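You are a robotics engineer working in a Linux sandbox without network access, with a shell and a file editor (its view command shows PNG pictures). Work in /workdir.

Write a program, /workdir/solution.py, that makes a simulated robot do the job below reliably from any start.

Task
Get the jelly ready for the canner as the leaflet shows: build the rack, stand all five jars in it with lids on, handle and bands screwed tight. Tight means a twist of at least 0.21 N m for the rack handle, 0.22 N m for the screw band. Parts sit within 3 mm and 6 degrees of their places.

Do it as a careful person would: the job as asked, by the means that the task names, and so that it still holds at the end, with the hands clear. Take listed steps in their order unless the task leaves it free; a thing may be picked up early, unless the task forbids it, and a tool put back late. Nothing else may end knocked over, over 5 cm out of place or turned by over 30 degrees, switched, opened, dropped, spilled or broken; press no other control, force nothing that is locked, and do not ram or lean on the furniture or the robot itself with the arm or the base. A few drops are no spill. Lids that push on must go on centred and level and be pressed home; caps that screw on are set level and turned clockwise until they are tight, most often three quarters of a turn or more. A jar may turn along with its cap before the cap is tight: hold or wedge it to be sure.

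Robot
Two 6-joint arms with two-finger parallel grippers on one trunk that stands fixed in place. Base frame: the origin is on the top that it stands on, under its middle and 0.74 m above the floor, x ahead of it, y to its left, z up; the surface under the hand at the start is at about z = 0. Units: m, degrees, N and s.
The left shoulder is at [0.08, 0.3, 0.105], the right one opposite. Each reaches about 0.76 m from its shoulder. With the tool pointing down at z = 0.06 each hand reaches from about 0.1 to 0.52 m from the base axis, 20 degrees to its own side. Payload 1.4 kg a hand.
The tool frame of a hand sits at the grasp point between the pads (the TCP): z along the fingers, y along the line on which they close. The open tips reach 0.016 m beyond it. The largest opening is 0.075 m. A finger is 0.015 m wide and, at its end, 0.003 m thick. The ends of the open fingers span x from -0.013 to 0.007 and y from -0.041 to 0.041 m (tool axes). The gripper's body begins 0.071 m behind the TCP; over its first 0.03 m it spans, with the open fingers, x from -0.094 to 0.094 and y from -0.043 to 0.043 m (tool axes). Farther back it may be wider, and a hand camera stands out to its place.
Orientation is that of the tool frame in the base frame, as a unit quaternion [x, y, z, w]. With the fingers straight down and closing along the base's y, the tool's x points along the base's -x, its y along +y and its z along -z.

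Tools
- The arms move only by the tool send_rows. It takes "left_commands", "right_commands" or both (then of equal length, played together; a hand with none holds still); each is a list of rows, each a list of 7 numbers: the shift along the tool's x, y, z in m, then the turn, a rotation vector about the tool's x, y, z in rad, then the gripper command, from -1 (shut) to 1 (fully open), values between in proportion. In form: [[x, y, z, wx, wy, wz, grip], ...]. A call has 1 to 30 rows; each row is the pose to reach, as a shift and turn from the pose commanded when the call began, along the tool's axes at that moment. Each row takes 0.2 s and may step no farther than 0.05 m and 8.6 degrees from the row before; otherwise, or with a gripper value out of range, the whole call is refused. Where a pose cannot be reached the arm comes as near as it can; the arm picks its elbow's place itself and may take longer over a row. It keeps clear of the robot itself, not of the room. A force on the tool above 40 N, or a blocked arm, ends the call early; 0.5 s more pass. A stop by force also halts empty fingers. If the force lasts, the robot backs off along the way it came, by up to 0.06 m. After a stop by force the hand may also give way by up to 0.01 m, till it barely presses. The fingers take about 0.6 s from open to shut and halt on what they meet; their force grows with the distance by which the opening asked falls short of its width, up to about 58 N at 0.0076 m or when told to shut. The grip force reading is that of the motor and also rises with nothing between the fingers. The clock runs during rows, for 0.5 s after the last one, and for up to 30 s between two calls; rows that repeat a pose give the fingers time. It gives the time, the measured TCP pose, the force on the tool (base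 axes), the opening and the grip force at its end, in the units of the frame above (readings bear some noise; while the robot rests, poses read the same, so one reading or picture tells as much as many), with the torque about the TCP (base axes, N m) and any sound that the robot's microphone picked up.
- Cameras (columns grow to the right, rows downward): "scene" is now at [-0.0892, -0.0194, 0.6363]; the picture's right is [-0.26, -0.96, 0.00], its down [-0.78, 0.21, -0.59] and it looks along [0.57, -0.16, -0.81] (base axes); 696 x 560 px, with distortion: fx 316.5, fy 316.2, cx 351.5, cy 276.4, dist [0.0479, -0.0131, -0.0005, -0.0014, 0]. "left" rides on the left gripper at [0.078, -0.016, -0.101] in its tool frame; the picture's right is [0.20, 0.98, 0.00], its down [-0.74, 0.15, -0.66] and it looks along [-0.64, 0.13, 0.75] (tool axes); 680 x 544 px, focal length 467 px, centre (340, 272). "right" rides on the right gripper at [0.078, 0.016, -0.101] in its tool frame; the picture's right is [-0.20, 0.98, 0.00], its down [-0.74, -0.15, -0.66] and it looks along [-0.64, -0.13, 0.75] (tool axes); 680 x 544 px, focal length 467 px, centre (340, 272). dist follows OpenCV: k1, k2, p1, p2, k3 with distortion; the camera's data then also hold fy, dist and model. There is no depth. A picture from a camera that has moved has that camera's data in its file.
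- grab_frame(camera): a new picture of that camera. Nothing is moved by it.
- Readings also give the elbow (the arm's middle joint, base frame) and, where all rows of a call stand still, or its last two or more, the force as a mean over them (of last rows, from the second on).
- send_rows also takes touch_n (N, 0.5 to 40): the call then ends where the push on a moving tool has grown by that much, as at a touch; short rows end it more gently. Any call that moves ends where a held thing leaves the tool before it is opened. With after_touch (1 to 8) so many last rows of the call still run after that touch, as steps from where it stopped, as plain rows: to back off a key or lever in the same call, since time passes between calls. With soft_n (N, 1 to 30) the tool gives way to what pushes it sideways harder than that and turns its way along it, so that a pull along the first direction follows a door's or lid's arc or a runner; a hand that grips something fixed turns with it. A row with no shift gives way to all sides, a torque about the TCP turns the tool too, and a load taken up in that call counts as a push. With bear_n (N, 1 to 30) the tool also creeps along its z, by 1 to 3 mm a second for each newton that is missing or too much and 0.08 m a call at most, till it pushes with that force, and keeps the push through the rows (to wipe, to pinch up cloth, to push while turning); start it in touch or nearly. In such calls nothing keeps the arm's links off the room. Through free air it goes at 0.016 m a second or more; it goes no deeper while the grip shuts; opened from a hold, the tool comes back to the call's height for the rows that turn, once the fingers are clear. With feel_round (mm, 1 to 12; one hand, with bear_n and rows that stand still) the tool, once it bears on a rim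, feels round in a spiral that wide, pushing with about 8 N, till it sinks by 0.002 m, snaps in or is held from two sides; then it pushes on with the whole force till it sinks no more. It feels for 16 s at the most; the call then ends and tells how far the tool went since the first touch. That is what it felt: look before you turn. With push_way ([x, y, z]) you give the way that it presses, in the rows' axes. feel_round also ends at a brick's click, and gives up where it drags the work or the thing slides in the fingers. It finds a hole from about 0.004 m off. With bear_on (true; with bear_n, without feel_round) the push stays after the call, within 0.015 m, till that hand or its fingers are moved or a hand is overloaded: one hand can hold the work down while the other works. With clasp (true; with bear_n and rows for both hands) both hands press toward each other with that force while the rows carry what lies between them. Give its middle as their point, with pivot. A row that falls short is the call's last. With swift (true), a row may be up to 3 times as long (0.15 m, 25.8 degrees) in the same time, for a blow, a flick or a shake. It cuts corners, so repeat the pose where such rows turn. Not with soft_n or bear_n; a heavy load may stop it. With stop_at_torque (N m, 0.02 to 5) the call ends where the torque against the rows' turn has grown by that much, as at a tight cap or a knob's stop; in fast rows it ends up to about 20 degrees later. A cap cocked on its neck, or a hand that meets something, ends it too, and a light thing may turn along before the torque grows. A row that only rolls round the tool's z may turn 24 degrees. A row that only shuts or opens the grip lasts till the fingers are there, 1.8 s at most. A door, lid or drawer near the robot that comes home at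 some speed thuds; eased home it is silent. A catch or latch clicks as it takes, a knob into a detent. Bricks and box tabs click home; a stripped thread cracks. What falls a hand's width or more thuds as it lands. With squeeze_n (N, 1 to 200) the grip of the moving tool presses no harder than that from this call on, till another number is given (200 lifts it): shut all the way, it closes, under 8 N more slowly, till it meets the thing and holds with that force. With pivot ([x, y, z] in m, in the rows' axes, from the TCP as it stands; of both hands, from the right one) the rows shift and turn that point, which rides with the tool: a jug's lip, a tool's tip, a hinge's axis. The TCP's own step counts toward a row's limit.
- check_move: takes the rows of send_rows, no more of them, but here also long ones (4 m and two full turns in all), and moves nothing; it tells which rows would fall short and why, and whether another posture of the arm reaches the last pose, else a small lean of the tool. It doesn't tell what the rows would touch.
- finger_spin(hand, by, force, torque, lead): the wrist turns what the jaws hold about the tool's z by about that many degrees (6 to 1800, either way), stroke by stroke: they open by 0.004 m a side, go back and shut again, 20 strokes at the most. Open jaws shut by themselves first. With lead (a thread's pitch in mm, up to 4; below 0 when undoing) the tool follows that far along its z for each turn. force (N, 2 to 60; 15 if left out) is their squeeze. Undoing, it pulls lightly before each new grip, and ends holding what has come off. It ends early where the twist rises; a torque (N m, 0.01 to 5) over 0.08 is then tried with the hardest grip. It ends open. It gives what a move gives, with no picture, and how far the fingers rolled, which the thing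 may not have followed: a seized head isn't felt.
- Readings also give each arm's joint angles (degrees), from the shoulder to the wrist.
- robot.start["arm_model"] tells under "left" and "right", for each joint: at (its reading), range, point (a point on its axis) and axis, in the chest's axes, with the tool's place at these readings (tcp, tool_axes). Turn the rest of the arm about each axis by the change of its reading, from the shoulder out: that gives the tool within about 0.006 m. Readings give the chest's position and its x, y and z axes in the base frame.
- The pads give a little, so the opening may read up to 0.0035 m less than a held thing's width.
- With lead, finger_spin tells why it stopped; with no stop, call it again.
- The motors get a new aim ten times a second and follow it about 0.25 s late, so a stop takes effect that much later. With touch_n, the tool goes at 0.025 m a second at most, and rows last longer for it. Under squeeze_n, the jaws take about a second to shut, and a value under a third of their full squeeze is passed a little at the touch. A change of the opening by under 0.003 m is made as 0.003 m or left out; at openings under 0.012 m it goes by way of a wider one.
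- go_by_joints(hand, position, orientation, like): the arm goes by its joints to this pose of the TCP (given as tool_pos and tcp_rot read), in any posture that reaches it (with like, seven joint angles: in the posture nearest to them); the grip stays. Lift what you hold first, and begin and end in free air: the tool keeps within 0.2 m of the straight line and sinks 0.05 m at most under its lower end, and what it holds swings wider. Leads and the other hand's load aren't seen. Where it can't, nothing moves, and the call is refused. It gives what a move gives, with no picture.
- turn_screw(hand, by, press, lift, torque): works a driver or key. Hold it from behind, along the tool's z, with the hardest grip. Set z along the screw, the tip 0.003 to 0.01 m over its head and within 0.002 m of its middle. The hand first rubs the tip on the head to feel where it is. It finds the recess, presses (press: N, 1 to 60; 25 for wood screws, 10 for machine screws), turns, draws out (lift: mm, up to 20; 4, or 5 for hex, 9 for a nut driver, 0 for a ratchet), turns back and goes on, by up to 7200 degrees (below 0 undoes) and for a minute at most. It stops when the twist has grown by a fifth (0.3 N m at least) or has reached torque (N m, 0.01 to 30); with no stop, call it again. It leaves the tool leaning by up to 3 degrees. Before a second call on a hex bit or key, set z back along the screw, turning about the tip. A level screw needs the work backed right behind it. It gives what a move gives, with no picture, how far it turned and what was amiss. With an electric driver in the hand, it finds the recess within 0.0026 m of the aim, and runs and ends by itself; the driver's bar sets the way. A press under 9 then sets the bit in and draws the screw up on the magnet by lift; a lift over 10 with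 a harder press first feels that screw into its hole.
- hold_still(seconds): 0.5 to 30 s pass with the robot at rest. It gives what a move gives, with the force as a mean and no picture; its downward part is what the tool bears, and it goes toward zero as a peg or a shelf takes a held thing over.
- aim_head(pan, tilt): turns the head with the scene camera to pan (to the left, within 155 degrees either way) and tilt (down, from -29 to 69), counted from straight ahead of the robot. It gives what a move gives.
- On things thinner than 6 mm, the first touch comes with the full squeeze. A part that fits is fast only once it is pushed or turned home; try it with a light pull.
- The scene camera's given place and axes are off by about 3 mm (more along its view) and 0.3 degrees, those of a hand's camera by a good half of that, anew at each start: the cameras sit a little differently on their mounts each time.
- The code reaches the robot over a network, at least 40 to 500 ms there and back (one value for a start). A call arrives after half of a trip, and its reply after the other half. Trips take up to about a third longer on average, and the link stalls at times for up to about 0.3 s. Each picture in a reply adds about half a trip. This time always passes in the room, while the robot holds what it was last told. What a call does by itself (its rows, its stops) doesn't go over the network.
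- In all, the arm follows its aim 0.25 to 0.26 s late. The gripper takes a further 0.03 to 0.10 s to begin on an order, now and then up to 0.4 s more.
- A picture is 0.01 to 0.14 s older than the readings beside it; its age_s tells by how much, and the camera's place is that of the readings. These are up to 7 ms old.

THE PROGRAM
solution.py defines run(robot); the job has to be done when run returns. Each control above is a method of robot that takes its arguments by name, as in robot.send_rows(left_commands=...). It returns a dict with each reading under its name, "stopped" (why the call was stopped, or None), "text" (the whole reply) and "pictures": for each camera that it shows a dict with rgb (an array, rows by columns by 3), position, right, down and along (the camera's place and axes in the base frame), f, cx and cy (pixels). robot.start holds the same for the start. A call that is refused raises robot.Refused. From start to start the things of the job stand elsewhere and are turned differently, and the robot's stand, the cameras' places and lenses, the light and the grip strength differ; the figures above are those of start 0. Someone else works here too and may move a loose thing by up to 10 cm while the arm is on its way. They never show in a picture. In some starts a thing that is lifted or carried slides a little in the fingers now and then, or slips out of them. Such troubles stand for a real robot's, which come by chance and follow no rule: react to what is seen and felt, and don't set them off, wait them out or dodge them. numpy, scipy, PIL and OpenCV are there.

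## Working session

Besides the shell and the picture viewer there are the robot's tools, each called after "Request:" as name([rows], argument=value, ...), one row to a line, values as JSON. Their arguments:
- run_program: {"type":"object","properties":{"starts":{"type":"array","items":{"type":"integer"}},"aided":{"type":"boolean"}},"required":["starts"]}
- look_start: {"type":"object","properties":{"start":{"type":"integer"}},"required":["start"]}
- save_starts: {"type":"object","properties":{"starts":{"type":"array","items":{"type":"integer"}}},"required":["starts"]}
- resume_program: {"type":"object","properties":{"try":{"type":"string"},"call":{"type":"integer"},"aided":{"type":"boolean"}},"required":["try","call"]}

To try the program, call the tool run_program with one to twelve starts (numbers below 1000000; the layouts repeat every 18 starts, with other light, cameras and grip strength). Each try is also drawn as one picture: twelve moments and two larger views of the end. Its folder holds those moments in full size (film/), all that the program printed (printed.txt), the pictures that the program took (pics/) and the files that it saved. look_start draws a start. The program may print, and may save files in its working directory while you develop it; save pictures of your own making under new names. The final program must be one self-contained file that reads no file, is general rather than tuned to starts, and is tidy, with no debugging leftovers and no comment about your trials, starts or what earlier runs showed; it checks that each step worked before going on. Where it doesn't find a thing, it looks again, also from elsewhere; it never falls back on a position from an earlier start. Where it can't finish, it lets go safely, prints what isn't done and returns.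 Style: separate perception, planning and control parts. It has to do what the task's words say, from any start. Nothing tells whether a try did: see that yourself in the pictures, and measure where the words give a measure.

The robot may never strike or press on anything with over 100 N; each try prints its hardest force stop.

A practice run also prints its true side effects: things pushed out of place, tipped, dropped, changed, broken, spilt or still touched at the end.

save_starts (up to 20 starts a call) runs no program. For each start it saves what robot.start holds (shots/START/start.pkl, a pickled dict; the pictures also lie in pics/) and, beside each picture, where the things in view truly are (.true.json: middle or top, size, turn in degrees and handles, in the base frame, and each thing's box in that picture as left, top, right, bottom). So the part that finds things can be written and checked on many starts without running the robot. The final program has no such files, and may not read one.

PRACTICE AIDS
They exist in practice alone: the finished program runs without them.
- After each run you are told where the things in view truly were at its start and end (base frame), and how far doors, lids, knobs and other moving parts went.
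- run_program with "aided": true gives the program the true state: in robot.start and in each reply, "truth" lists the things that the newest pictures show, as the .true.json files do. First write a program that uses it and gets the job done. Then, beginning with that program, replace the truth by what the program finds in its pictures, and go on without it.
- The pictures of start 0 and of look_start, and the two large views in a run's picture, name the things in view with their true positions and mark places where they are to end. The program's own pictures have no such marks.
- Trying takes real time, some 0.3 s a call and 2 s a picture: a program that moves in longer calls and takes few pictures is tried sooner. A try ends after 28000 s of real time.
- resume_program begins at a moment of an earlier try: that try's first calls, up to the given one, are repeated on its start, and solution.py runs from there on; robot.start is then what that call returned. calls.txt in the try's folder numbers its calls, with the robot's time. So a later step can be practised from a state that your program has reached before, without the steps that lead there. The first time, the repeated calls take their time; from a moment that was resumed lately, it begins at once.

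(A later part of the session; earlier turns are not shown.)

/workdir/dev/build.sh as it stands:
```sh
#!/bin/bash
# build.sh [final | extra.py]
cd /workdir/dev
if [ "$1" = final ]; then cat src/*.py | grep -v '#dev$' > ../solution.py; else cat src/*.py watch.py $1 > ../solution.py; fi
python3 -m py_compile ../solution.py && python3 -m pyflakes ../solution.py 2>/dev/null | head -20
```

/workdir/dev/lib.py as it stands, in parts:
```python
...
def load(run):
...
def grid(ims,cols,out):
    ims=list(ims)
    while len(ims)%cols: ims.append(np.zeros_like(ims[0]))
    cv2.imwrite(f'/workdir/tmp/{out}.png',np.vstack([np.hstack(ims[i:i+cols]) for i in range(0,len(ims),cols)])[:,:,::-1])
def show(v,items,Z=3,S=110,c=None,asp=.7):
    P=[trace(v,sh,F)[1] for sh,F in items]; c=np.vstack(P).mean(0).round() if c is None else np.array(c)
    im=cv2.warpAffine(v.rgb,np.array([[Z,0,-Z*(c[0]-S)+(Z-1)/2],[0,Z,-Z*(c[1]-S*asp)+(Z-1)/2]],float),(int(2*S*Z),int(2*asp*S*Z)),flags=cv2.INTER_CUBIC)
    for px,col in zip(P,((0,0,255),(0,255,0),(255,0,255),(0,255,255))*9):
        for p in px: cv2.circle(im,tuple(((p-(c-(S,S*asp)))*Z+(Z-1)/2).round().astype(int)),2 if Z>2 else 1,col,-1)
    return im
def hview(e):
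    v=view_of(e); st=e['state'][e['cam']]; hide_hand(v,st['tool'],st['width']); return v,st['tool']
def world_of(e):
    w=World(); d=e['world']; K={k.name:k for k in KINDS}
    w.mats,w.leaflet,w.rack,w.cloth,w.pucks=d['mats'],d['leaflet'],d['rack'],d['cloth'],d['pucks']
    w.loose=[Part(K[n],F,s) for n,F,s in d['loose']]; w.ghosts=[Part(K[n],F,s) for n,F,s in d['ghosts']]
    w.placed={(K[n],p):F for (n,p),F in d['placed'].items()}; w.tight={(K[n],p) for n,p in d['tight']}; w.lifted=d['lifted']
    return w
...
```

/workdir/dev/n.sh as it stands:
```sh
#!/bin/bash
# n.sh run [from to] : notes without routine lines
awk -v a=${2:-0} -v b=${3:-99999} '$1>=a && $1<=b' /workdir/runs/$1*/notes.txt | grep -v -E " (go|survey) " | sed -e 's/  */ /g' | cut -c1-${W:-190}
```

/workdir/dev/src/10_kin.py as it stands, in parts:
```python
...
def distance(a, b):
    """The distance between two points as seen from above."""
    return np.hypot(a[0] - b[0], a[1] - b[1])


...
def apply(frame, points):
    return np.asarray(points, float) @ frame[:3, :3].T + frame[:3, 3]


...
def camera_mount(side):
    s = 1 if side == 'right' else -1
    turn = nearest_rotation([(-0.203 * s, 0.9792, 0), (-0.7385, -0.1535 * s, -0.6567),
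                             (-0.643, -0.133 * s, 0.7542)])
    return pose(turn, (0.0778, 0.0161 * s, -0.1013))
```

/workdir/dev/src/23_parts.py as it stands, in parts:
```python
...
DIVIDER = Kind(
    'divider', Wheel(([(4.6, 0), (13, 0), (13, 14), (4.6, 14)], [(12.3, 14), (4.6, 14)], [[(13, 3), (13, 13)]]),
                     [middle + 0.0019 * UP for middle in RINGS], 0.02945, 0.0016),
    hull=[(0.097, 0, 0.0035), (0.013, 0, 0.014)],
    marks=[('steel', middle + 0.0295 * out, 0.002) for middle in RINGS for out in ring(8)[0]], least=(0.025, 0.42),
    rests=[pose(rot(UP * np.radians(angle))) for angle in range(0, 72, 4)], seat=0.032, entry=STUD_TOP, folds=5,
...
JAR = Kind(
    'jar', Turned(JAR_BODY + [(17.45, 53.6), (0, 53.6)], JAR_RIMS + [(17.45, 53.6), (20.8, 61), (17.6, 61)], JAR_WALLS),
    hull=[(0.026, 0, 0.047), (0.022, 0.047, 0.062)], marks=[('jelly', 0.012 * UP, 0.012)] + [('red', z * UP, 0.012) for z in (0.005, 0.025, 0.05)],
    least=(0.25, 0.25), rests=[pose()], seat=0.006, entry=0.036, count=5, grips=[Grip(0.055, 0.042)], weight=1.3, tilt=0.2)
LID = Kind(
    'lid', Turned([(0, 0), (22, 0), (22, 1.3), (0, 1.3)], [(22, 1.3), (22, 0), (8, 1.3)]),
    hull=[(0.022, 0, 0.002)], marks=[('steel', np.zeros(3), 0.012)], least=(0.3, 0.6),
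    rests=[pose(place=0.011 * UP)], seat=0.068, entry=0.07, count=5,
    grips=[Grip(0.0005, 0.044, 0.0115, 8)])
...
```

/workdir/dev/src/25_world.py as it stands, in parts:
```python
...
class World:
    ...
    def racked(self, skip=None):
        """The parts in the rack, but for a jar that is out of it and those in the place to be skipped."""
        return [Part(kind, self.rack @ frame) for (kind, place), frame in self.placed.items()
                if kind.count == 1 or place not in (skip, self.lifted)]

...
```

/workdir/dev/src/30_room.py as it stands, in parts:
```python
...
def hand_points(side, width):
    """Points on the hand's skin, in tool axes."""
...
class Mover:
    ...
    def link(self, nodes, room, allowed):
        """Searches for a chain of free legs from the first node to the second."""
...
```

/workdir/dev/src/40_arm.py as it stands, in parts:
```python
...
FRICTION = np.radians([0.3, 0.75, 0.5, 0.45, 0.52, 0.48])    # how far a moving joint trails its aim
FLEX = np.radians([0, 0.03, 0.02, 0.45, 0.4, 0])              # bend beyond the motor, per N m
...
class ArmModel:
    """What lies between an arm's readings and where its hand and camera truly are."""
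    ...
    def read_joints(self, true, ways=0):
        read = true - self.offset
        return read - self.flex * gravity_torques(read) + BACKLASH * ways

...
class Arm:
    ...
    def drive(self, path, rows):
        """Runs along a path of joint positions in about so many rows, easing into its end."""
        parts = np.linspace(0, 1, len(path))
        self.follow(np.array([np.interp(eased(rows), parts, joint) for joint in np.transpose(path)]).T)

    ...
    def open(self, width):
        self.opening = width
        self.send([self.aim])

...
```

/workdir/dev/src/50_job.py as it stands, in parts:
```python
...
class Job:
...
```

```bash
cd /workdir; cat > tmp/a.py <<'EOF'
exec(open('/workdir/dev/lib.py').read())
ims=[]
log,P=load('037_start2')
for n in (58,59,60,61,62,63,64):
    e=P[n]; st=e['state'][e['cam']]; w=world_of(e); T=st['tool']
    pts=apply(T,hand_points(e['cam'],0.042)); k=apply(w.rack,[0,0,0]); r=np.hypot(*(pts-k)[:,:2].T); m=pts[:,2]<0.16
    print(n,np.degrees(st['q']).round(1),T[:3,3],'clear',r[m].min()-.016, pts[r<.02][:,2].min() if (r<.02).any() else None, st['cargo'][1][:3,3])
for n in (58,60):
    e=P[n]; v,T=hview(e); w=world_of(P[n+1]); 
    ims.append(show(v,[(DIVIDER.shape,w.rack@w.placed[DIVIDER,0]),(JAR.shape,T@P[n+1]['state']['left']['cargo'][1])],1.4,340,(340,272),.8))
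grid(ims,2,'out')
EOF
python3 tmp/a.py; sed -n '300,312p' runs/037_start2/calls.txt | cut -c1-250
```

```text
58 [-42.4  39.2 -35.6  -7.2   9.5 -98.9] [ 0.35  -0.059  0.124] clear 0.03771092298896248 0.23189300653848294 [-0.006 -0.001  0.067]
59 [ -42.9   39.7  -36.3   -4.8   10.  -101. ] [ 0.342 -0.059  0.123] clear 0.03608925674007986 0.23014768153811016 [-0.008 -0.002  0.066]
60 [ -42.9   41.9  -40.    -3.8   10.1 -102.1] [ 0.348 -0.065  0.123] clear 0.03428718341468229 0.23029970156992305 [-0.007 -0.003  0.066]
61 [ -42.    39.3  -33.3   -9.1   12.6 -100.4] [ 0.348 -0.064  0.117] clear 0.034463110115854075 0.22758539208025882 [-0.01  -0.002  0.065]
62 [ -42.    38.   -31.1  -10.2   11.9 -100.6] [ 0.346 -0.061  0.116] clear 0.03596776583775925 0.22630672189671502 [-0.009 -0.001  0.065]
63 [ -42.3   37.9  -30.9  -10.    11.9 -100.7] [ 0.343 -0.062  0.117] clear 0.034711471293148756 0.2263824264061238 [-0.009 -0.001  0.065]
64 [ -42.3   37.9  -30.9  -10.8   11.8 -101.4] [ 0.346 -0.064  0.116] clear 0.034333532486080585 0.22621416213685502 [-0.009 -0.001  0.065]
300 579.5 s send_rows
301 581.1 s send_rows
302 582.7 s send_rows
303 584.3 s send_rows
304 585.9 s send_rows
305 587.5 s send_rows
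306 589.1 s send_rows
307 590.8 s send_rows
308 591.9 s send_rows
309 592.9 s send_rows
310 594.1 s send_rows
311 595.1 s send_rows
312 596.0 s send_rows
```

View /workdir/tmp/out.png

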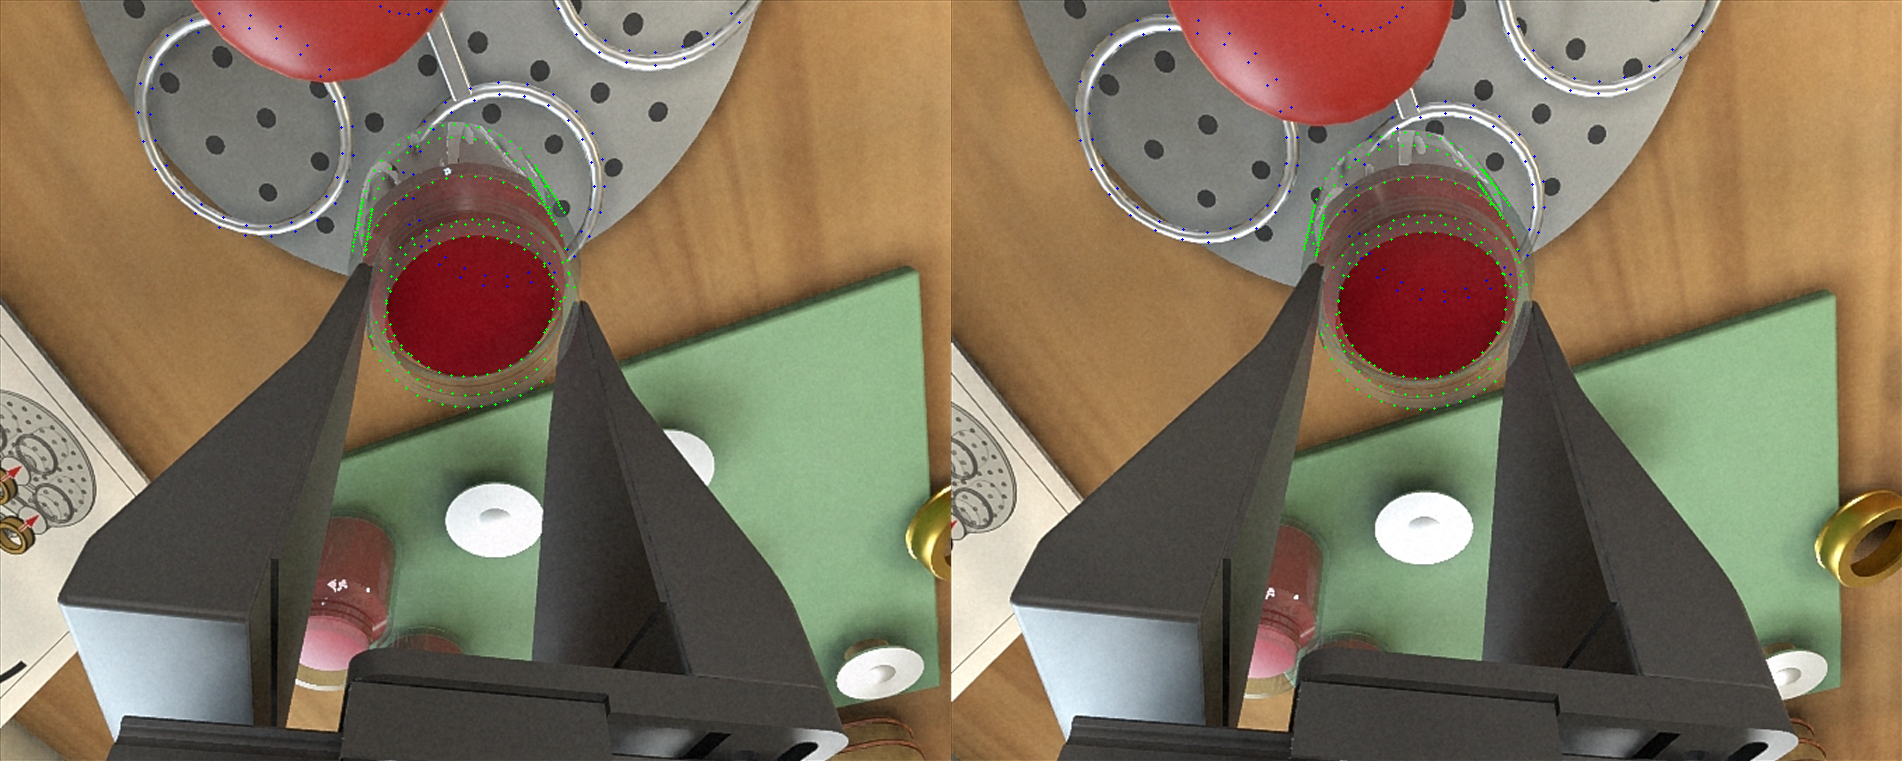

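```bash
cd /workdir; W=150 dev/n.sh 037_start2 814 2000 | grep -E "HOP|SEATED|SETBACK|stopped|slid|set down|laid" | cut -c1-150 | head -70
```

```text
 814 #466 p82 SEATED jar place=1 off=(-1.3 -1.7 1.6|0.0 0.3 -0.0) T[jel +2,+2 z6 y-101 t0] T[pla +2,-63 z0 y0 t0]
 814 #467 p83 HOP jar left grip0 lean-10 from (400,254,8.0 t0) to 2 (279,-107,6.0 t0) cost 1.3 q[-19 22 3 -22 -9 70]
 1021 #605 p95 set down (130,3,3.3 t3) T[jel +4,-9 z-1 y-40 t3]
 1037 #612 p96 HOP jar right grip0 lean0 from (130,12,0.0 t0) to 4 (379,-183,6.0 t0) cost 0.0 q[ 78 21 3 -25 0 -2]
 1088 #639 p99 slid above=-0.63
 1092 #643 p100 SEATED jar place=4 off=(-0.1 0.4 0.1|0.3 0.1 -0.0) T[jel +3,+2 z6 y-124 t0] T[pla -36,+54 z0 y0 t0]
 1092 #644 p101 HOP jar left grip0 lean-10 from (476,167,8.0 t0) to 2 (277,-109,6.0 t0) cost 1.6 q[-27 36 -18 -18 -10 93]
 1292 #777 p114 set down (131,-0,3.3 t3) T[jel +8,-12 z-1 y31 t4]
 1308 #784 p115 HOP jar right grip0 lean-0 from (130,12,0.0 t0) to 0 (402,-108,6.0 t0) cost 0.1 q[ 78 21 3 -25 0 -2]
 1361 #814 p119 slid above=0.87
 1365 #818 p120 SEATED jar place=0 off=(-0.3 -0.1 0.9|-0.2 -0.0 0.0) T[jel +3,+2 z6 y-64 t0] T[pla -60,-19 z0 y0 t0]
 1365 #819 p121 HOP jar left grip0 lean-10 from (475,255,8.0 t0) to 2 (278,-108,6.0 t0) cost 1.6 q[-16 31 -10 -21 -10 94]
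 1568 #953 p132 set down (132,5,3.2 t1) T[jel +5,-7 z0 y-60 t1]
 1586 #962 p133 HOP jar right grip0 lean0 from (130,12,0.0 t0) to 2 (278,-109,6.0 t0) cost 0.6 q[ 78 21 3 -25 0 -2]
 1601 #968 p135 SETBACK the jar is not where it was take:1921 < install:2226 < persist:2353
 1618 #975 p136 HOP jar right grip0 lean-0 from (212,-11,0.0 t0) to 2 (278,-109,6.0 t0) cost 0.6 q[ 62 23 1 -24 0 2]
 1666 #1003 p140 slid above=0.69
 1669 #1007 p141 SEATED jar place=2 off=(-0.2 -0.7 0.9|-0.2 0.3 0.0) T[jel +3,+1 z6 y-2 t0] T[pla +65,-21 z0 y0 t0]
 1669 #1008 p142 HOP jar right grip0 lean40 from (476,78,8.0 t0) to 3 (301,-179,6.0 t0) cost 1.6 q[ 43 39 -19 -60 2 2]
 1734 #1047 p148 slid above=0.30
 1738 #1051 p149 SEATED jar place=3 off=(-0.6 -0.4 -0.1|0.2 -0.0 -0.0) T[jel +2,+2 z6 y-95 t0] T[pla +41,+54 z0 y0 t0]
 1738 #1052 p150 HOP lid right grip0 lean10 from (324,78,19.0 t0) to 0 (404,-108,68.0 t0) cost 0.1 q[ 55 46 -29 -27 -1 -5]
 1758 #1063 p153 SETBACK the lid doesn't show in the fingers see_cargo:1941 < aim_at:1988 < put_in:2052 < install:2231 < persist:2353
 1773 #1074 p154 set down (323,77,19.8 t0) T[lid +1,+1 z17 y-90 t0]
 1790 #1081 p155 HOP lid right grip0 lean10 from (322,77,19.0 t0) to 0 (404,-108,68.0 t0) cost 0.1 q[ 55 45 -28 -27 -1 -5]
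 1817 #1093 p158 SETBACK the lid doesn't show in the fingers see_cargo:1941 < aim_at:1988 < put_in:2052 < install:2231 < persist:2353
 1830 #1103 p159 set down (321,80,20.3 t0) T[lid +1,+2 z17 y-101 t0]
 1848 #1110 p160 HOP lid right grip0 lean10 from (322,77,19.0 t0) to 0 (404,-108,68.0 t0) cost 0.1 q[ 55 45 -28 -27 -1 -5]
 1893 #1134 p163 laid above=7.00
 1907 #1147 p164 laid above=-2.04
 1911 #1151 p165 SEATED lid place=0 off=(-3.3 1.6 -1.2|0.0 0.1 -0.0) T[lid +5,+1 z66 y-114 t0] T[jel +6,+1 z6 y-64 t0]
 1911 #1152 p166 HOP lid left grip0 lean-10 from (324,166,19.0 t0) to 2 (279,-108,68.0 t0) cost 0.9 q[-28 28 4 -22 0 2]
 1946 #1164 p168 SETBACK the fingers missed the lid close_on:1910 < take:1932 < install:2226 < persist:2353
 1960 #1171 p169 HOP lid left grip0 lean-10 from (318,166,17.3 t0) to 2 (279,-108,68.0 t0) cost 0.9 q[-28 27 6 -23 0 2]
 1972 #1175 p170 SETBACK the lid is not where it was take:1921 < install:2226 < persist:2353
```

```bash
cd /workdir; W=150 dev/n.sh 037_start1 90 2400 | grep -E "HOP|SEATED|SETBACK|stopped|slid|set down|laid|TIGHT|tilted|LIFT|follows" | cut -c1-150 | head -60
```

```text
 124 #58 p19 set down (251,-17,11.0 t1) T[spa -6,+1 z8 y-162 t1]
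 128 #62 p20 HOP spacer left grip0 lean-0 from (250,-16,8.0 t0) to 0 (379,179,6.0 t0) cost 0.7 q[-59 33 -8 -25 0 1]
 179 #92 p24 slid above=0.14
 183 #96 p25 SEATED spacer place=0 off=(-0.1 0.3 -0.3|-0.0 -0.1 -0.0) T[spa -7,-1 z6 y-129 t0] T[pla -7,+0 z0 y-161 t0]
 183 #97 p26 HOP divider left grip0 lean30 from (405,-124,8.0 t0) to 0 (379,173,32.0 t0) cost 1.6 q[-52 46 -26 -49 -8 -14]
 269 #160 p34 slid above=-0.34
 273 #164 p35 SEATED divider place=0 off=(0.1 0.0 0.2|0.1 0.3 -0.2) T[div -1,+0 z32 y-90 t0] T[pla -7,+0 z0 y-161 t0]
 273 #165 p36 HOP handle right grip2 lean105 from (380,-248,20.1 t89) to None (150,184,16.0 t90) cost 14.6 q[ 12 20 12 -41 17 29]
 325 #187 p39 set down (149,184,17.9 t90) T[han -3,+1 z-12 y-47 t86]
 329 #191 p40 HOP handle left grip0 lean75 from (150,184,16.0 t90) to None (235,-16,8.0 t0) cost 9.1 q[ 4 0 44 -33 10 -40]
 369 #201 p42 stopped stopped in row 6 (left hand): the held thing left the tool; the commanded pose is now the measured one force=[1.5 2.5 -1.0] torq
 370 #202 p42 SETBACK the left arm was stopped: stopped in row 6 (left hand): the held thing left the tool; the commanded pose is now the measured one
 380 #206 p43 HOP handle left grip0 lean90 from (155,172,13.2 t89) to None (310,-16,8.0 t0) cost 13.1 q[-14 -6 45 -40 -1 -46]
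 419 #223 p46 set down (309,-15,10.8 t0) T[han -10,+2 z8 y-170 t1]
 423 #227 p47 HOP handle left grip0 lean15 from (310,-16,8.0 t0) to 0 (380,172,46.0 t0) cost 0.2 q[-52 25 -13 -27 0 -2]
 463 #255 p52 SEATED handle place=0 off=(-0.3 0.3 2.1|-0.2 -0.1 -0.0) T[han -8,+0 z51 y148 t0] T[pla -8,+0 z0 y-161 t0]
 482 #262 p53 stopped stopped in row 21 (left hand): the torque grew by the amount asked; the commanded pose is now the measured one force=[0.30 -1.40
 499 #270 p54 stopped stopped in row 25 (left hand): the torque grew by the amount asked; the commanded pose is now the measured one force=[0.00 -0.40
 515 #278 p55 stopped stopped in row 21 (left hand): the torque grew by the amount asked; the commanded pose is now the measured one force=[-0.60 0.00
 531 #286 p56 stopped stopped in row 21 (left hand): the torque grew by the amount asked; the commanded pose is now the measured one force=[0.30 -0.40
 550 #294 p57 stopped stopped in row 25 (left hand): the torque grew by the amount asked; the commanded pose is now the measured one force=[-0.20 -0.9
 566 #302 p58 stopped stopped in row 21 (left hand): the torque grew by the amount asked; the commanded pose is now the measured one force=[1.80 -1.60
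 583 #310 p59 stopped stopped in row 26 (left hand): the torque grew by the amount asked; the commanded pose is now the measured one force=[-0.70 -0.4
 602 #318 p60 stopped stopped in row 30 (left hand): the torque grew by the amount asked; the commanded pose is now the measured one force=[-0.70 -0.7
 641 #334 p62 stopped stopped in row 23 (left hand): the torque grew by the amount asked; the commanded pose is now the measured one force=[0.30 -0.20
 657 #342 p63 stopped stopped in row 21 (left hand): the torque grew by the amount asked; the commanded pose is now the measured one force=[-0.30 -0.8
 674 #350 p64 stopped stopped in row 21 (left hand): the torque grew by the amount asked; the commanded pose is now the measured one force=[-0.20 -0.4
 686 #358 p65 stopped stopped in row 2 (left hand): the torque grew by the amount asked; the commanded pose is now the measured one force=[-1.00 0.70 
 690 #362 p65 HANDLE TIGHT total=1148.90
 690 #363 p66 SEATED divider place=0 off=(0.7 0.0 -0.0|0.1 0.2 -0.1) T[div -1,-2 z32 y-89 t0] T[pla -7,-2 z0 y-160 t0]
 690 #364 p67 HOP jar left grip0 lean-0 from (404,464,8.0 t0) to 4 (399,240,6.0 t0) cost 0.4 q[ 19 28 -8 -20 0 69]
 729 #389 p71 slid above=0.66
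 733 #393 p72 SEATED jar place=4 off=(0.4 0.1 0.2|0.1 -0.4 -0.0) T[jel -5,-1 z6 y-15 t0] T[pla -25,-65 z0 y-160 t0]
 733 #394 p73 HOP jar left grip0 lean10 from (481,377,8.0 t0) to 3 (444,178,6.0 t0) cost 0.3 q[ 10 36 -22 -24 0 0]
 784 #430 p79 slid above=-0.00
 788 #434 p80 SEATED jar place=3 off=(0.3 0.4 0.6|-0.4 -0.2 -0.0) T[jel -7,-1 z6 y-67 t0] T[pla -72,-2 z0 y-160 t0]
 788 #435 p81 HOP jar left grip0 lean-10 from (406,553,8.0 t0) to 1 (325,139,6.0 t0) cost 1.0 q[ 26 32 -13 -21 -10 96]
 837 #464 p84 slid above=0.86
 841 #468 p85 SEATED jar place=1 off=(-1.2 -1.3 0.5|-0.1 -0.0 -0.0) T[jel -7,+1 z6 y-106 t0] T[pla +45,+39 z0 y-160 t0]
 841 #469 p86 HOP jar left grip0 lean40 from (509,567,8.0 t0) to 0 (325,213,6.0 t0) cost 1.6 q[ 31 30 -4 -66 1 1]
 899 #503 p92 slid above=-0.07
 903 #507 p93 SEATED jar place=0 off=(0.8 -1.6 0.1|-0.2 -0.1 0.0) T[jel -8,+1 z6 y87 t0] T[pla +47,-40 z0 y-160 t0]
 903 #508 p94 HOP jar left grip0 lean-20 from (492,479,8.0 t0) to 2 (399,113,6.0 t0) cost 2.4 q[ 10 38 -19 -23 -20 101]
 956 #540 p97 slid above=-0.20
 960 #544 p98 SEATED jar place=2 off=(-2.8 -0.9 0.7|0.2 -0.0 -0.0) T[jel -7,+1 z6 y31 t0] T[pla -30,+64 z0 y-160 t0]
 960 #545 p99 HOP lid left grip0 lean-0 from (328,463,19.0 t0) to 4 (398,237,68.0 t0) cost 0.1 q[ 31 22 10 -32 0 1]
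 995 #564 p102 laid above=4.41
 1010 #576 p103 laid above=4.50
 1022 #587 p104 laid above=5.01
 1034 #597 p105 laid above=4.24
 1054 #613 p107 laid above=5.60
 1071 #626 p108 set down (326,470,19.7 t0) T[lid -3,-1 z17 y-89 t1]
 1082 #632 p109 HOP lid left grip0 lean-0 from (403,375,19.0 t0) to 4 (398,237,68.0 t0) cost 0.1 q[ 12 30 -2 -28 0 2]
 1116 #654 p113 laid above=3.73
 1129 #666 p114 laid above=3.38
 1153 #685 p115 laid above=-1.66
 1157 #689 p116 SEATED lid place=4 off=(-0.0 0.6 -1.7|0.2 -0.0 0.0) T[lid -6,-0 z66 y-74 t0] T[jel -5,-0 z6 y-14 t0]
 1157 #690 p117 HOP lid left grip0 lean10 from (326,468,19.0 t0) to 3 (442,176,68.0 t0) cost 0.1 q[ 32 13 21 -44 0 2]
 1177 #700 p120 SETBACK the lid doesn't show in the fingers see_cargo:1941 < aim_at:1988 < put_in:2052 < install:2231 < persist:2353
 1193 #711 p121 set down (327,469,19.5 t0) T[lid -3,-1 z17 y-88 t1]
```

```bash
cd /workdir; cat > tmp/a.py <<'EOF'
exec(open('/workdir/dev/lib.py').read())
log,P=load('037_start2')
st=P[60]['state']['left']; m=ArmModel('left',camera_mount('left'),st['values']); print(np.degrees(m.offset), m.flex/np.maximum(FLEX,1e-9))
for n in range(56,68): print(n,np.degrees(m.read_joints(P[n]['state']['left']['q'])).round(1))
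s=pickle.load(open('/workdir/shots/2/start.pkl','rb')); print([j['range'] for j in s['arm_model']['left']['joints']] if 'joints' in s['arm_model']['left'] else s['arm_model']['left'])
EOF
python3 tmp/a.py; cat > dev/x1.py <<'EOF'

def run(robot):
    job = Job(robot); R = job.link.robot; texts = []
    class S:
        start = R.start; Refused = R.Refused
        def __getattr__(s, n):
            def g(**k):
                r = getattr(R, n)(**k); texts.append(r['text']); return r
            return g
    job.link.robot = S()
    h = job.hands['left']
    def to(deg, rows=10):
        q = np.radians(deg); h.bias[:] = 0; h.friction = FRICTION.copy()
        h.drive([h.q, q], rows)
        t = texts[-1]
        print(deg, 'aim-read', np.degrees(h.aim - h.read).round(2), 'err', np.degrees(h.q - q).round(2), '|', t[:t.find('t:')][:230].replace('\n', ' '))
    to([0, 10, -15, -15, 0, 0])
    to([-42, 25, -30, -15, 10, -100], 20)
    to([-42, 32, -36, -8, 10, -100])
    to([-42, 32, -36, -5, 10, -100], 3)
    to([-42, 32, -36, -3, 10, -100], 3)
    to([-42, 32, -36, -1, 10, -100], 3)
    to([-42, 25, -30, -15, 10, -100], 6)
    to([-42, 28, -33, -10, 10, -102], 3)
    to([-42, 25, -30, -15, 10, -116], 6)
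    to([-42, 25, -30, -15, 10, -100], 6)
    to([-42, 28, -54, -15, 10, -100], 9)
    to([-42, 25, -30, -15, 10, -100], 9)
    print(texts[-1])
EOF
dev/build.sh x1.py
```

```text
[-0.055 -0.343  0.47   0.375  0.106 -0.35 ] [0.    1.313 0.555 0.693 1.033 0.   ]
56 [-34.   29.4 -22.6  -3.   -9.1  65.9]
57 [-33.7  27.7 -13.8 -11.   -9.1  66.3]
58 [-42.3  39.1 -36.1  -7.6   9.4 -98.6]
59 [ -42.8   39.6  -36.8   -5.2   10.  -100.7]
60 [ -42.8   41.8  -40.5   -4.2   10.  -101.8]
61 [ -41.9   39.2  -33.8   -9.6   12.5 -100. ]
62 [ -42.    37.9  -31.6  -10.6   11.9 -100.2]
63 [ -42.3   37.8  -31.5  -10.5   11.9 -100.3]
64 [ -42.2   37.8  -31.4  -11.3   11.8 -101. ]
65 [ -42.2   37.5  -31.   -10.8   12.1 -100.8]
66 [ -42.2   37.5  -31.5  -10.6   11.6 -100.7]
67 [-42.1  37.6 -32.3 -10.3  12.1 -99.5]
{'at': [0.49, 25.14, 0.0, 75.91, 79.49, 89.35, 0.67], 'range': [[-148.0, 173.0], [-88.0, 118.0], [0.0, 0.0], [2.0, 175.0], [-88.0, 88.0], [2.0, 178.0], [-118.0, 118.0]], 'point': [[0.06, 0.3, -0.0409], [0.08, 0.2998, 0.0], [0.08, 0.2998, 0.0], [0.1921, 0.2988, 0.239], [0.4441, 0.2967, 0.251], [0.4829, 0.2964, 0.1766], [0.4431, 0.2963, 0.1417]], 'axis': [[0.0, 0.0, -1.0], [0.0086, 1.0, 0.0], [0.0, 0.0, 0.0], [0.0086, 1.0, 0.0], [0.0086, 1.0, 0.0], [0.9999, -0.0086, -0.0094], [0.0095, 0.0112, 0.9999]], 'slides': [False, False, False, False, False, False, False], 'tcp': [0.3978, 0.2947, 0.0111], 'tool_axes': [[-1.0, -0.003, 0.0095], [-0.0031, 0.9999, -0.0112], [-0.0095, -0.0112, -0.9999]]}
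```

Request:
run_program(starts=[2], aided=true)

```text
start 2: the program ran to its end; ended at 39 s after 12 calls; force stops 0; side effects: none; picture: runs/038_start2/film.png
truly, at the start (base frame, m): canning rack plate middle [0.345, -0.128, 0.026], turned -2.0 degrees; rack spacer middle [0.394, -0.289, 0.021], turned 89.0 degrees; jar divider middle [0.396, -0.416, 0.015], turned -90.0 degrees; small jelly jar middle [0.472, 0.253, 0.039], turned -90.0 degrees; flat jar lid middle [0.397, 0.077, 0.019], turned -90.0 degrees; small jelly jar middle [0.472, 0.165, 0.039], turned -90.0 degrees; flat jar lid middle [0.322, 0.253, 0.019], turned -90.0 degrees; small jelly jar middle [0.472, 0.077, 0.039], turned -90.0 degrees; flat jar lid middle [0.322, 0.165, 0.019], turned -90.0 degrees; small jelly jar middle [0.397, 0.253, 0.039], turned -90.0 degrees; flat jar lid middle [0.322, 0.077, 0.019], turned -90.0 degrees; small jelly jar middle [0.397, 0.165, 0.039], turned -90.0 degrees; flat jar lid middle [0.247, 0.253, 0.019], turned -90.0 degrees; rack handle middle [0.476, -0.528, 0.064], turned -90.0 degrees; screw band middle [0.199, 0.17, 0.012], turned 175.0 degrees; screw band middle [0.15, 0.085, 0.007], turned -103.0 degrees
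truly, at the end (base frame, m): canning rack plate middle [0.345, -0.128, 0.026], turned -2.0 degrees; rack spacer middle [0.394, -0.289, 0.021], turned 89.0 degrees; jar divider middle [0.396, -0.416, 0.015], turned -90.0 degrees; small jelly jar middle [0.472, 0.253, 0.039], turned -90.0 degrees; flat jar lid middle [0.397, 0.077, 0.019], turned -90.0 degrees; small jelly jar middle [0.472, 0.165, 0.039], turned -90.0 degrees; flat jar lid middle [0.322, 0.253, 0.019], turned -90.0 degrees; small jelly jar middle [0.472, 0.077, 0.039], turned -90.0 degrees; flat jar lid middle [0.322, 0.165, 0.019], turned -90.0 degrees; small jelly jar middle [0.397, 0.253, 0.039], turned -90.0 degrees; flat jar lid middle [0.322, 0.077, 0.019], turned -90.0 degrees; small jelly jar middle [0.397, 0.165, 0.039], turned -90.0 degrees; flat jar lid middle [0.247, 0.253, 0.019], turned -90.0 degrees; rack handle middle [0.476, -0.528, 0.064], turned -90.0 degrees; screw band middle [0.199, 0.17, 0.012], turned 175.0 degrees; screw band middle [0.15, 0.085, 0.007], turned -103.0 degrees
[0, 10, -15, -15, 0, 0] aim-read [-0.12 -0.85 -0.34 -0.34 -0.49  0.12] err [ 0.42  0.1  -0.16 -0.1  -0.03  0.36] | 
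[-42, 25, -30, -15, 10, -100] aim-read [-0.19  0.83 -0.66  0.16  0.52 -0.62] err [-0.11 -0.08  0.16 -0.15  0.    0.14] | 
[-42, 32, -36, -8, 10, -100] aim-read [ 0.04  0.45  0.13 -0.04 -0.04 -0.36] err [-0.04  0.3  -0.63  0.49  0.04 -0.12] | 
[-42, 32, -36, -5, 10, -100] aim-read [ 0.1  -0.45 -0.57  0.83 -0.01  0.57] err [-0.1  -0.3   1.07 -0.38  0.01 -0.09] | 
[-42, 32, -36, -3, 10, -100] aim-read [-0.    0.58 -0.46  0.54 -0.02  0.11] err [ 0.    0.17 -0.04 -0.08  0.02 -0.11] | 
[-42, 32, -36, -1, 10, -100] aim-read [ 0.02 -0.4  -0.71  0.62 -0.04  0.43] err [-0.02 -0.35  0.71 -1.5   0.04  0.05] | 
[-42, 25, -30, -15, 10, -100] aim-read [-0.03 -1.26  0.52 -0.92 -0.02  0.03] err [ 0.03  0.51 -0.02  0.46  0.02 -0.03] | 
[-42, 28, -33, -10, 10, -102] aim-read [ 0.08  0.5  -0.14  0.27 -0.05 -0.35] err [-0.08  0.25 -0.36  0.19  0.05 -0.13] | 
[-42, 25, -30, -15, 10, -116] aim-read [ 0.05 -1.32  0.8  -1.16 -0.05 -0.38] err [-0.05  0.58 -0.3   0.71  0.05 -0.1 ] | 
[-42, 25, -30, -15, 10, -100] aim-read [ 0.04 -0.78 -0.07 -0.16 -0.08  0.43] err [-0.04  0.02  0.57 -0.28  0.08  0.05] | 
[-42, 28, -54, -15, 10, -100] aim-read [-0.13  0.04 -0.34  0.17 -0.04  0.06] err [ 0.13  0.71 -0.16  0.28  0.04 -0.06] | 
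[-42, 25, -30, -15, 10, -100] aim-read [-0.18 -0.41  0.54  0.05  0.03 -0.11] err [-0.12 -0.34 -0.04 -0.48 -0.03  0.11] | 
t: 38.5
left_tool_pos: [0.3505, -0.0616, 0.2189]
left_tcp_rot: [-0.456, 0.866, -0.205, -0.022]
left_wrist_force: [2.3, -1.7, 2.4]
left_torque: [0.0, -0.01, -0.03]
left_gripper_width: 0.0751
left_grasp_force: 0.0
left_joint angles: [42.3, 24.3, 0.0, 59.9, 74.2, 79.9, 99.9]
left_elbow: [0.1549, 0.2129, 0.346]
right_tool_pos: [0.3988, -0.2944, 0.1212]
right_tcp_rot: [0.001, 1.0, 0.005, -0.009]
right_wrist_force: [0.1, 0.8, 0.3]
right_torque: [0.0, 0.03, -0.01]
right_gripper_width: 0.0751
right_grasp_force: 0.0
right_joint angles: [0.6, 25.9, 0.0, 73.7, 81.4, 89.4, 0.6]
right_elbow: [0.1948, -0.2991, 0.3432]
left joints allow a turn about the tool's z of: [50.0, -10.0]
chest position: [-0.0001, 0.0001, 0.1048]
chest axes: [[1.0, 0.0, 0.0], [0.0, 1.0, 0.0], [0.0, 0.0, 1.0]]
head pan, tilt: [-18.0, 57.9]
```

```bash
cd /workdir; dev/n.sh 037_start2 0 2100 | grep -E "HOP|at miss" | awk '/HOP/{s=$5" "$6} /at miss/{print $1, s, $5,$6,$7,$8,$9}' | grep left; dev/n.sh 037_start2 820 870 | grep -E "aim|trim|desc"; dev/n.sh 037_start2 1911 1975
```

```text
562 jar left miss=(3.8 -4.8 4.1|-0.4 -0.5 -0.2)
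844 jar left miss=(-4.2 -3.8 -3.8|-0.6 0.2 0.1)
1117 jar left miss=(-8.5 -3.6 9.4|-3.6 -0.0 0.3)
1394 jar left miss=(-7.2 -4.1 -3.2|-3.1 0.7 -0.1)
1940 lid left miss=(-8.1 -3.3 -0.8|-1.6 1.7 -0.3)
 855 #483 p86 aim miss=(-7.7 2.5 -0.0|0.1 0.5 -0.2)
 857 #485 p87 aim miss=(-4.0 4.3 0.0|0.2 0.4 -0.8)
 859 #487 p88 aim miss=(-3.4 5.4 -0.0|0.1 0.5 -0.0)
 861 #489 p89 aim miss=(-3.1 5.0 -0.0|0.1 0.3 -0.5)
 1911 #1151 p165 rack fit=0.44 moved=(0.1 -0.1 -0.1|-0.1 -0.1 0.4)
 1911 #1151 p165 racked fit=0.45 moved=(3.9 -0.3 0.8|-0.0 -0.0 0.0)
 1911 #1151 p165 racked fit=0.88 moved=(-3.7 0.6 -1.2|0.0 0.1 -0.0)
 1911 #1151 p165 SEATED lid place=0 off=(-3.3 1.6 -1.2|0.0 0.1 -0.0) T[lid +5,+1 z66 y-114 t0] T[jel +6,+1 z6 y-64 t0]
 1911 #1152 p166 HOP lid left grip0 lean-10 from (324,166,19.0 t0) to 2 (279,-108,68.0 t0) cost 0.9 q[-28 28 4 -22 0 2]
 1934 #1159 p167 locate lid fit=0.88 (318,166,17.4 t1) moved=(-5.7 0.5 -1.6|0.5 0.4 0.0) T[lid +4,-1 z17 y-90 t0]
 1936 #1161 p168 locate lid fit=0.86 (318,166,17.3 t0) moved=(0.1 -0.3 -0.1|0.1 0.3 -0.0) T[lid +4,-1 z17 y-90 t0]
 1940 #1163 p168 at miss=(-8.1 -3.3 -0.8|-1.6 1.7 -0.3)
 1946 #1164 p168 shut width=27.30
 1946 #1164 p168 SETBACK the fingers missed the lid close_on:1910 < take:1932 < install:2226 < persist:2353
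 1960 #1171 p169 HOP lid left grip0 lean-10 from (318,166,17.3 t0) to 2 (279,-108,68.0 t0) cost 0.9 q[-28 27 6 -23 0 2]
 1972 #1175 p170 locate lid fit=0.27 (318,184,17.1 t0) moved=(-0.3 18.1 -0.2|0.0 -0.1 0.0) T[lid +3,-3 z2 y-132 t25]
 1972 #1175 p170 SETBACK the lid is not where it was take:1921 < install:2226 < persist:2353
```

```bash
cd /workdir; dev/n.sh 037_start2 1738 1760; dev/n.sh 037_start2 1848 1911; dev/n.sh 037_start1 960 1012; cat > tmp/a.py <<'EOF'
exec(open('/workdir/dev/lib.py').read())
ims=[]
for run,ps in (('037_start2',(152,153,158,163,164,165)),('037_start1',(102,103,120))):
    log,P=load(run)
    for n in ps:
        e=P[n]; v,T=hview(e); w=world_of(P[n+1]); c=P[n+1]['state'][e['cam']]['cargo'] or e['state'][e['cam']]['cargo']
        items=[(LID.shape,T@c[1])] if c else [(LID.shape,p.frame) for p in w.loose+w.racked() if p.kind is LID]
        items+=[(JAR.shape,p.frame) for p in w.racked() if p.kind is JAR and distance(p.middle,T[:3,3])<.03]
        ims.append(show(v,items,1.9,165,(345,240),.8))
grid(ims,3,'out')
EOF
python3 tmp/a.py
```

```text
 1738 #1051 p149 rack fit=0.51 moved=(-0.1 -0.0 0.3|-0.3 0.2 0.1)
 1738 #1051 p149 racked fit=0.60 moved=(-0.5 -0.6 -0.1|0.2 0.1 -0.0)
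 1738 #1051 p149 SEATED jar place=3 off=(-0.6 -0.4 -0.1|0.2 -0.0 -0.0) T[jel +2,+2 z6 y-95 t0] T[pla +41,+54 z0 y0 t0]
 1738 #1052 p150 HOP lid right grip0 lean10 from (324,78,19.0 t0) to 0 (404,-108,68.0 t0) cost 0.1 q[ 55 46 -29 -27 -1 -5]
 1746 #1055 p151 locate lid fit=0.87 (322,76,19.7 t0) moved=(-2.2 -1.5 0.7|0.2 0.0 0.0) T[lid +0,+1 z17 y-90 t0]
 1748 #1057 p152 locate lid fit=0.86 (322,77,20.1 t0) moved=(-0.2 0.8 0.4|0.3 0.1 -0.0) T[lid +0,-0 z17 y-90 t0]
 1750 #1058 p152 at miss=(-0.7 0.4 -0.8|0.3 -0.1 0.1)
 1752 #1059 p152 shut width=42.60
 1758 #1063 p153 in hand lid fit=0.12 moved=(-1.2 0.0 -0.8|-0.0 0.2 0.0)
 1758 #1063 p153 in hand lid fit=0.15 moved=(-12.5 0.0 -13.0|0.0 -11.3 -0.0)
 1758 #1063 p153 SETBACK the lid doesn't show in the fingers see_cargo:1941 < aim_at:1988 < put_in:2052 < install:2231 < persist:2353
 1848 #1110 p160 HOP lid right grip0 lean10 from (322,77,19.0 t0) to 0 (404,-108,68.0 t0) cost 0.1 q[ 55 45 -28 -27 -1 -5]
 1860 #1113 p161 locate lid fit=0.88 (323,79,19.7 t0) moved=(1.5 2.2 0.7|0.2 -0.1 -0.0) T[lid -0,+1 z17 y-101 t0]
 1862 #1115 p162 locate lid fit=0.88 (323,79,20.4 t0) moved=(-0.1 0.0 0.7|0.3 -0.0 0.0) T[lid +0,+1 z17 y-101 t0]
 1864 #1116 p162 at miss=(0.6 1.4 0.5|0.3 -0.1 -0.1)
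 1866 #1117 p162 shut width=42.90
 1873 #1121 p163 in hand lid fit=0.70 moved=(-1.0 -0.6 -3.4|-0.1 -1.4 0.0)
 1873 #1121 p163 racked fit=0.67 moved=(1.1 0.1 0.9|-0.0 0.2 -0.0)
 1873 #1121 p163 aim miss=(-1.0 1.3 0.0|-0.9 0.3 0.1)
 1888 #1130 p163 trim n=8 miss=[-0.11 -0.87]
 1893 #1134 p163 descend lags=[0.2 1.6 2.9 4.5]
 1893 #1134 p163 laid above=7.00
 1896 #1137 p164 in hand lid fit=0.68 moved=(0.3 0.0 -0.4|-0.1 0.3 0.0)
 1896 #1137 p164 racked fit=0.66 moved=(1.4 -0.0 0.8|-0.1 0.2 0.0)
 1896 #1137 p164 aim miss=(0.1 -0.2 -0.0|-0.2 0.4 -0.2)
 1896 #1137 p164 trim n=0 miss=[0.13 -0.17]
 1907 #1147 p164 descend lags=[0.2 -0.9 0.4 1.8 0.5 1.6 1.6 2.9 2.9 4.5]
 1907 #1147 p164 laid above=-2.04
 1911 #1151 p165 rack fit=0.44 moved=(0.1 -0.1 -0.1|-0.1 -0.1 0.4)
 1911 #1151 p165 racked fit=0.45 moved=(3.9 -0.3 0.8|-0.0 -0.0 0.0)
 1911 #1151 p165 racked fit=0.88 moved=(-3.7 0.6 -1.2|0.0 0.1 -0.0)
 1911 #1151 p165 SEATED lid place=0 off=(-3.3 1.6 -1.2|0.0 0.1 -0.0) T[lid +5,+1 z66 y-114 t0] T[jel +6,+1 z6 y-64 t0]
 1911 #1152 p166 HOP lid left grip0 lean-10 from (324,166,19.0 t0) to 2 (279,-108,68.0 t0) cost 0.9 q[-28 28 4 -22 0 2]
 960 #544 p98 rack fit=0.57 moved=(-1.0 -0.1 0.9|-0.3 0.2 -0.2)
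 960 #544 p98 racked fit=0.70 moved=(2.8 -0.9 0.7|-0.1 0.1 -0.0)
 960 #544 p98 SEATED jar place=2 off=(-2.8 -0.9 0.7|0.2 -0.0 -0.0) T[jel -7,+1 z6 y31 t0] T[pla -30,+64 z0 y-160 t0]
 960 #545 p99 HOP lid left grip0 lean-0 from (328,463,19.0 t0) to 4 (398,237,68.0 t0) cost 0.1 q[ 31 22 10 -32 0 1]
 972 #549 p100 locate lid fit=0.87 (325,468,18.6 t0) moved=(-2.7 4.9 -0.4|0.1 0.2 0.0) T[lid -3,-3 z17 y-90 t0]
 974 #551 p101 locate lid fit=0.86 (326,468,18.5 t0) moved=(1.2 0.1 -0.1|0.3 0.2 0.0) T[lid -4,-3 z17 y-90 t0]
 976 #552 p101 at miss=(0.2 0.4 0.1|0.1 -0.1 0.0)
 979 #553 p101 shut width=42.60
 986 #557 p102 in hand lid fit=0.80 moved=(0.2 0.3 -2.3|-0.7 -0.8 -0.0)
 986 #557 p102 racked fit=0.66 moved=(0.6 2.7 0.0|0.1 0.1 -0.0)
 986 #557 p102 aim miss=(1.3 2.1 0.0|-0.9 -0.1 -0.0)
 990 #559 p102 trim n=2 miss=[0.09 0.16]
 995 #564 p102 descend lags=[-0.1 1.4 0.4 2.0 3.4]
 995 #564 p102 laid above=4.41
 998 #567 p103 in hand lid fit=0.84 moved=(0.1 -0.0 -0.1|-0.3 -0.2 -0.0)
 998 #567 p103 racked fit=0.64 moved=(0.1 2.7 -0.4|0.3 0.2 0.0)
 998 #567 p103 aim miss=(1.3 1.5 0.0|-0.5 -0.2 -0.1)
 1003 #570 p103 trim n=3 miss=[0.25 0.25]
 1010 #576 p103 descend lags=[1.8 2.8 0.9 2.2 3.5 5.0]
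 1010 #576 p103 laid above=4.50
```

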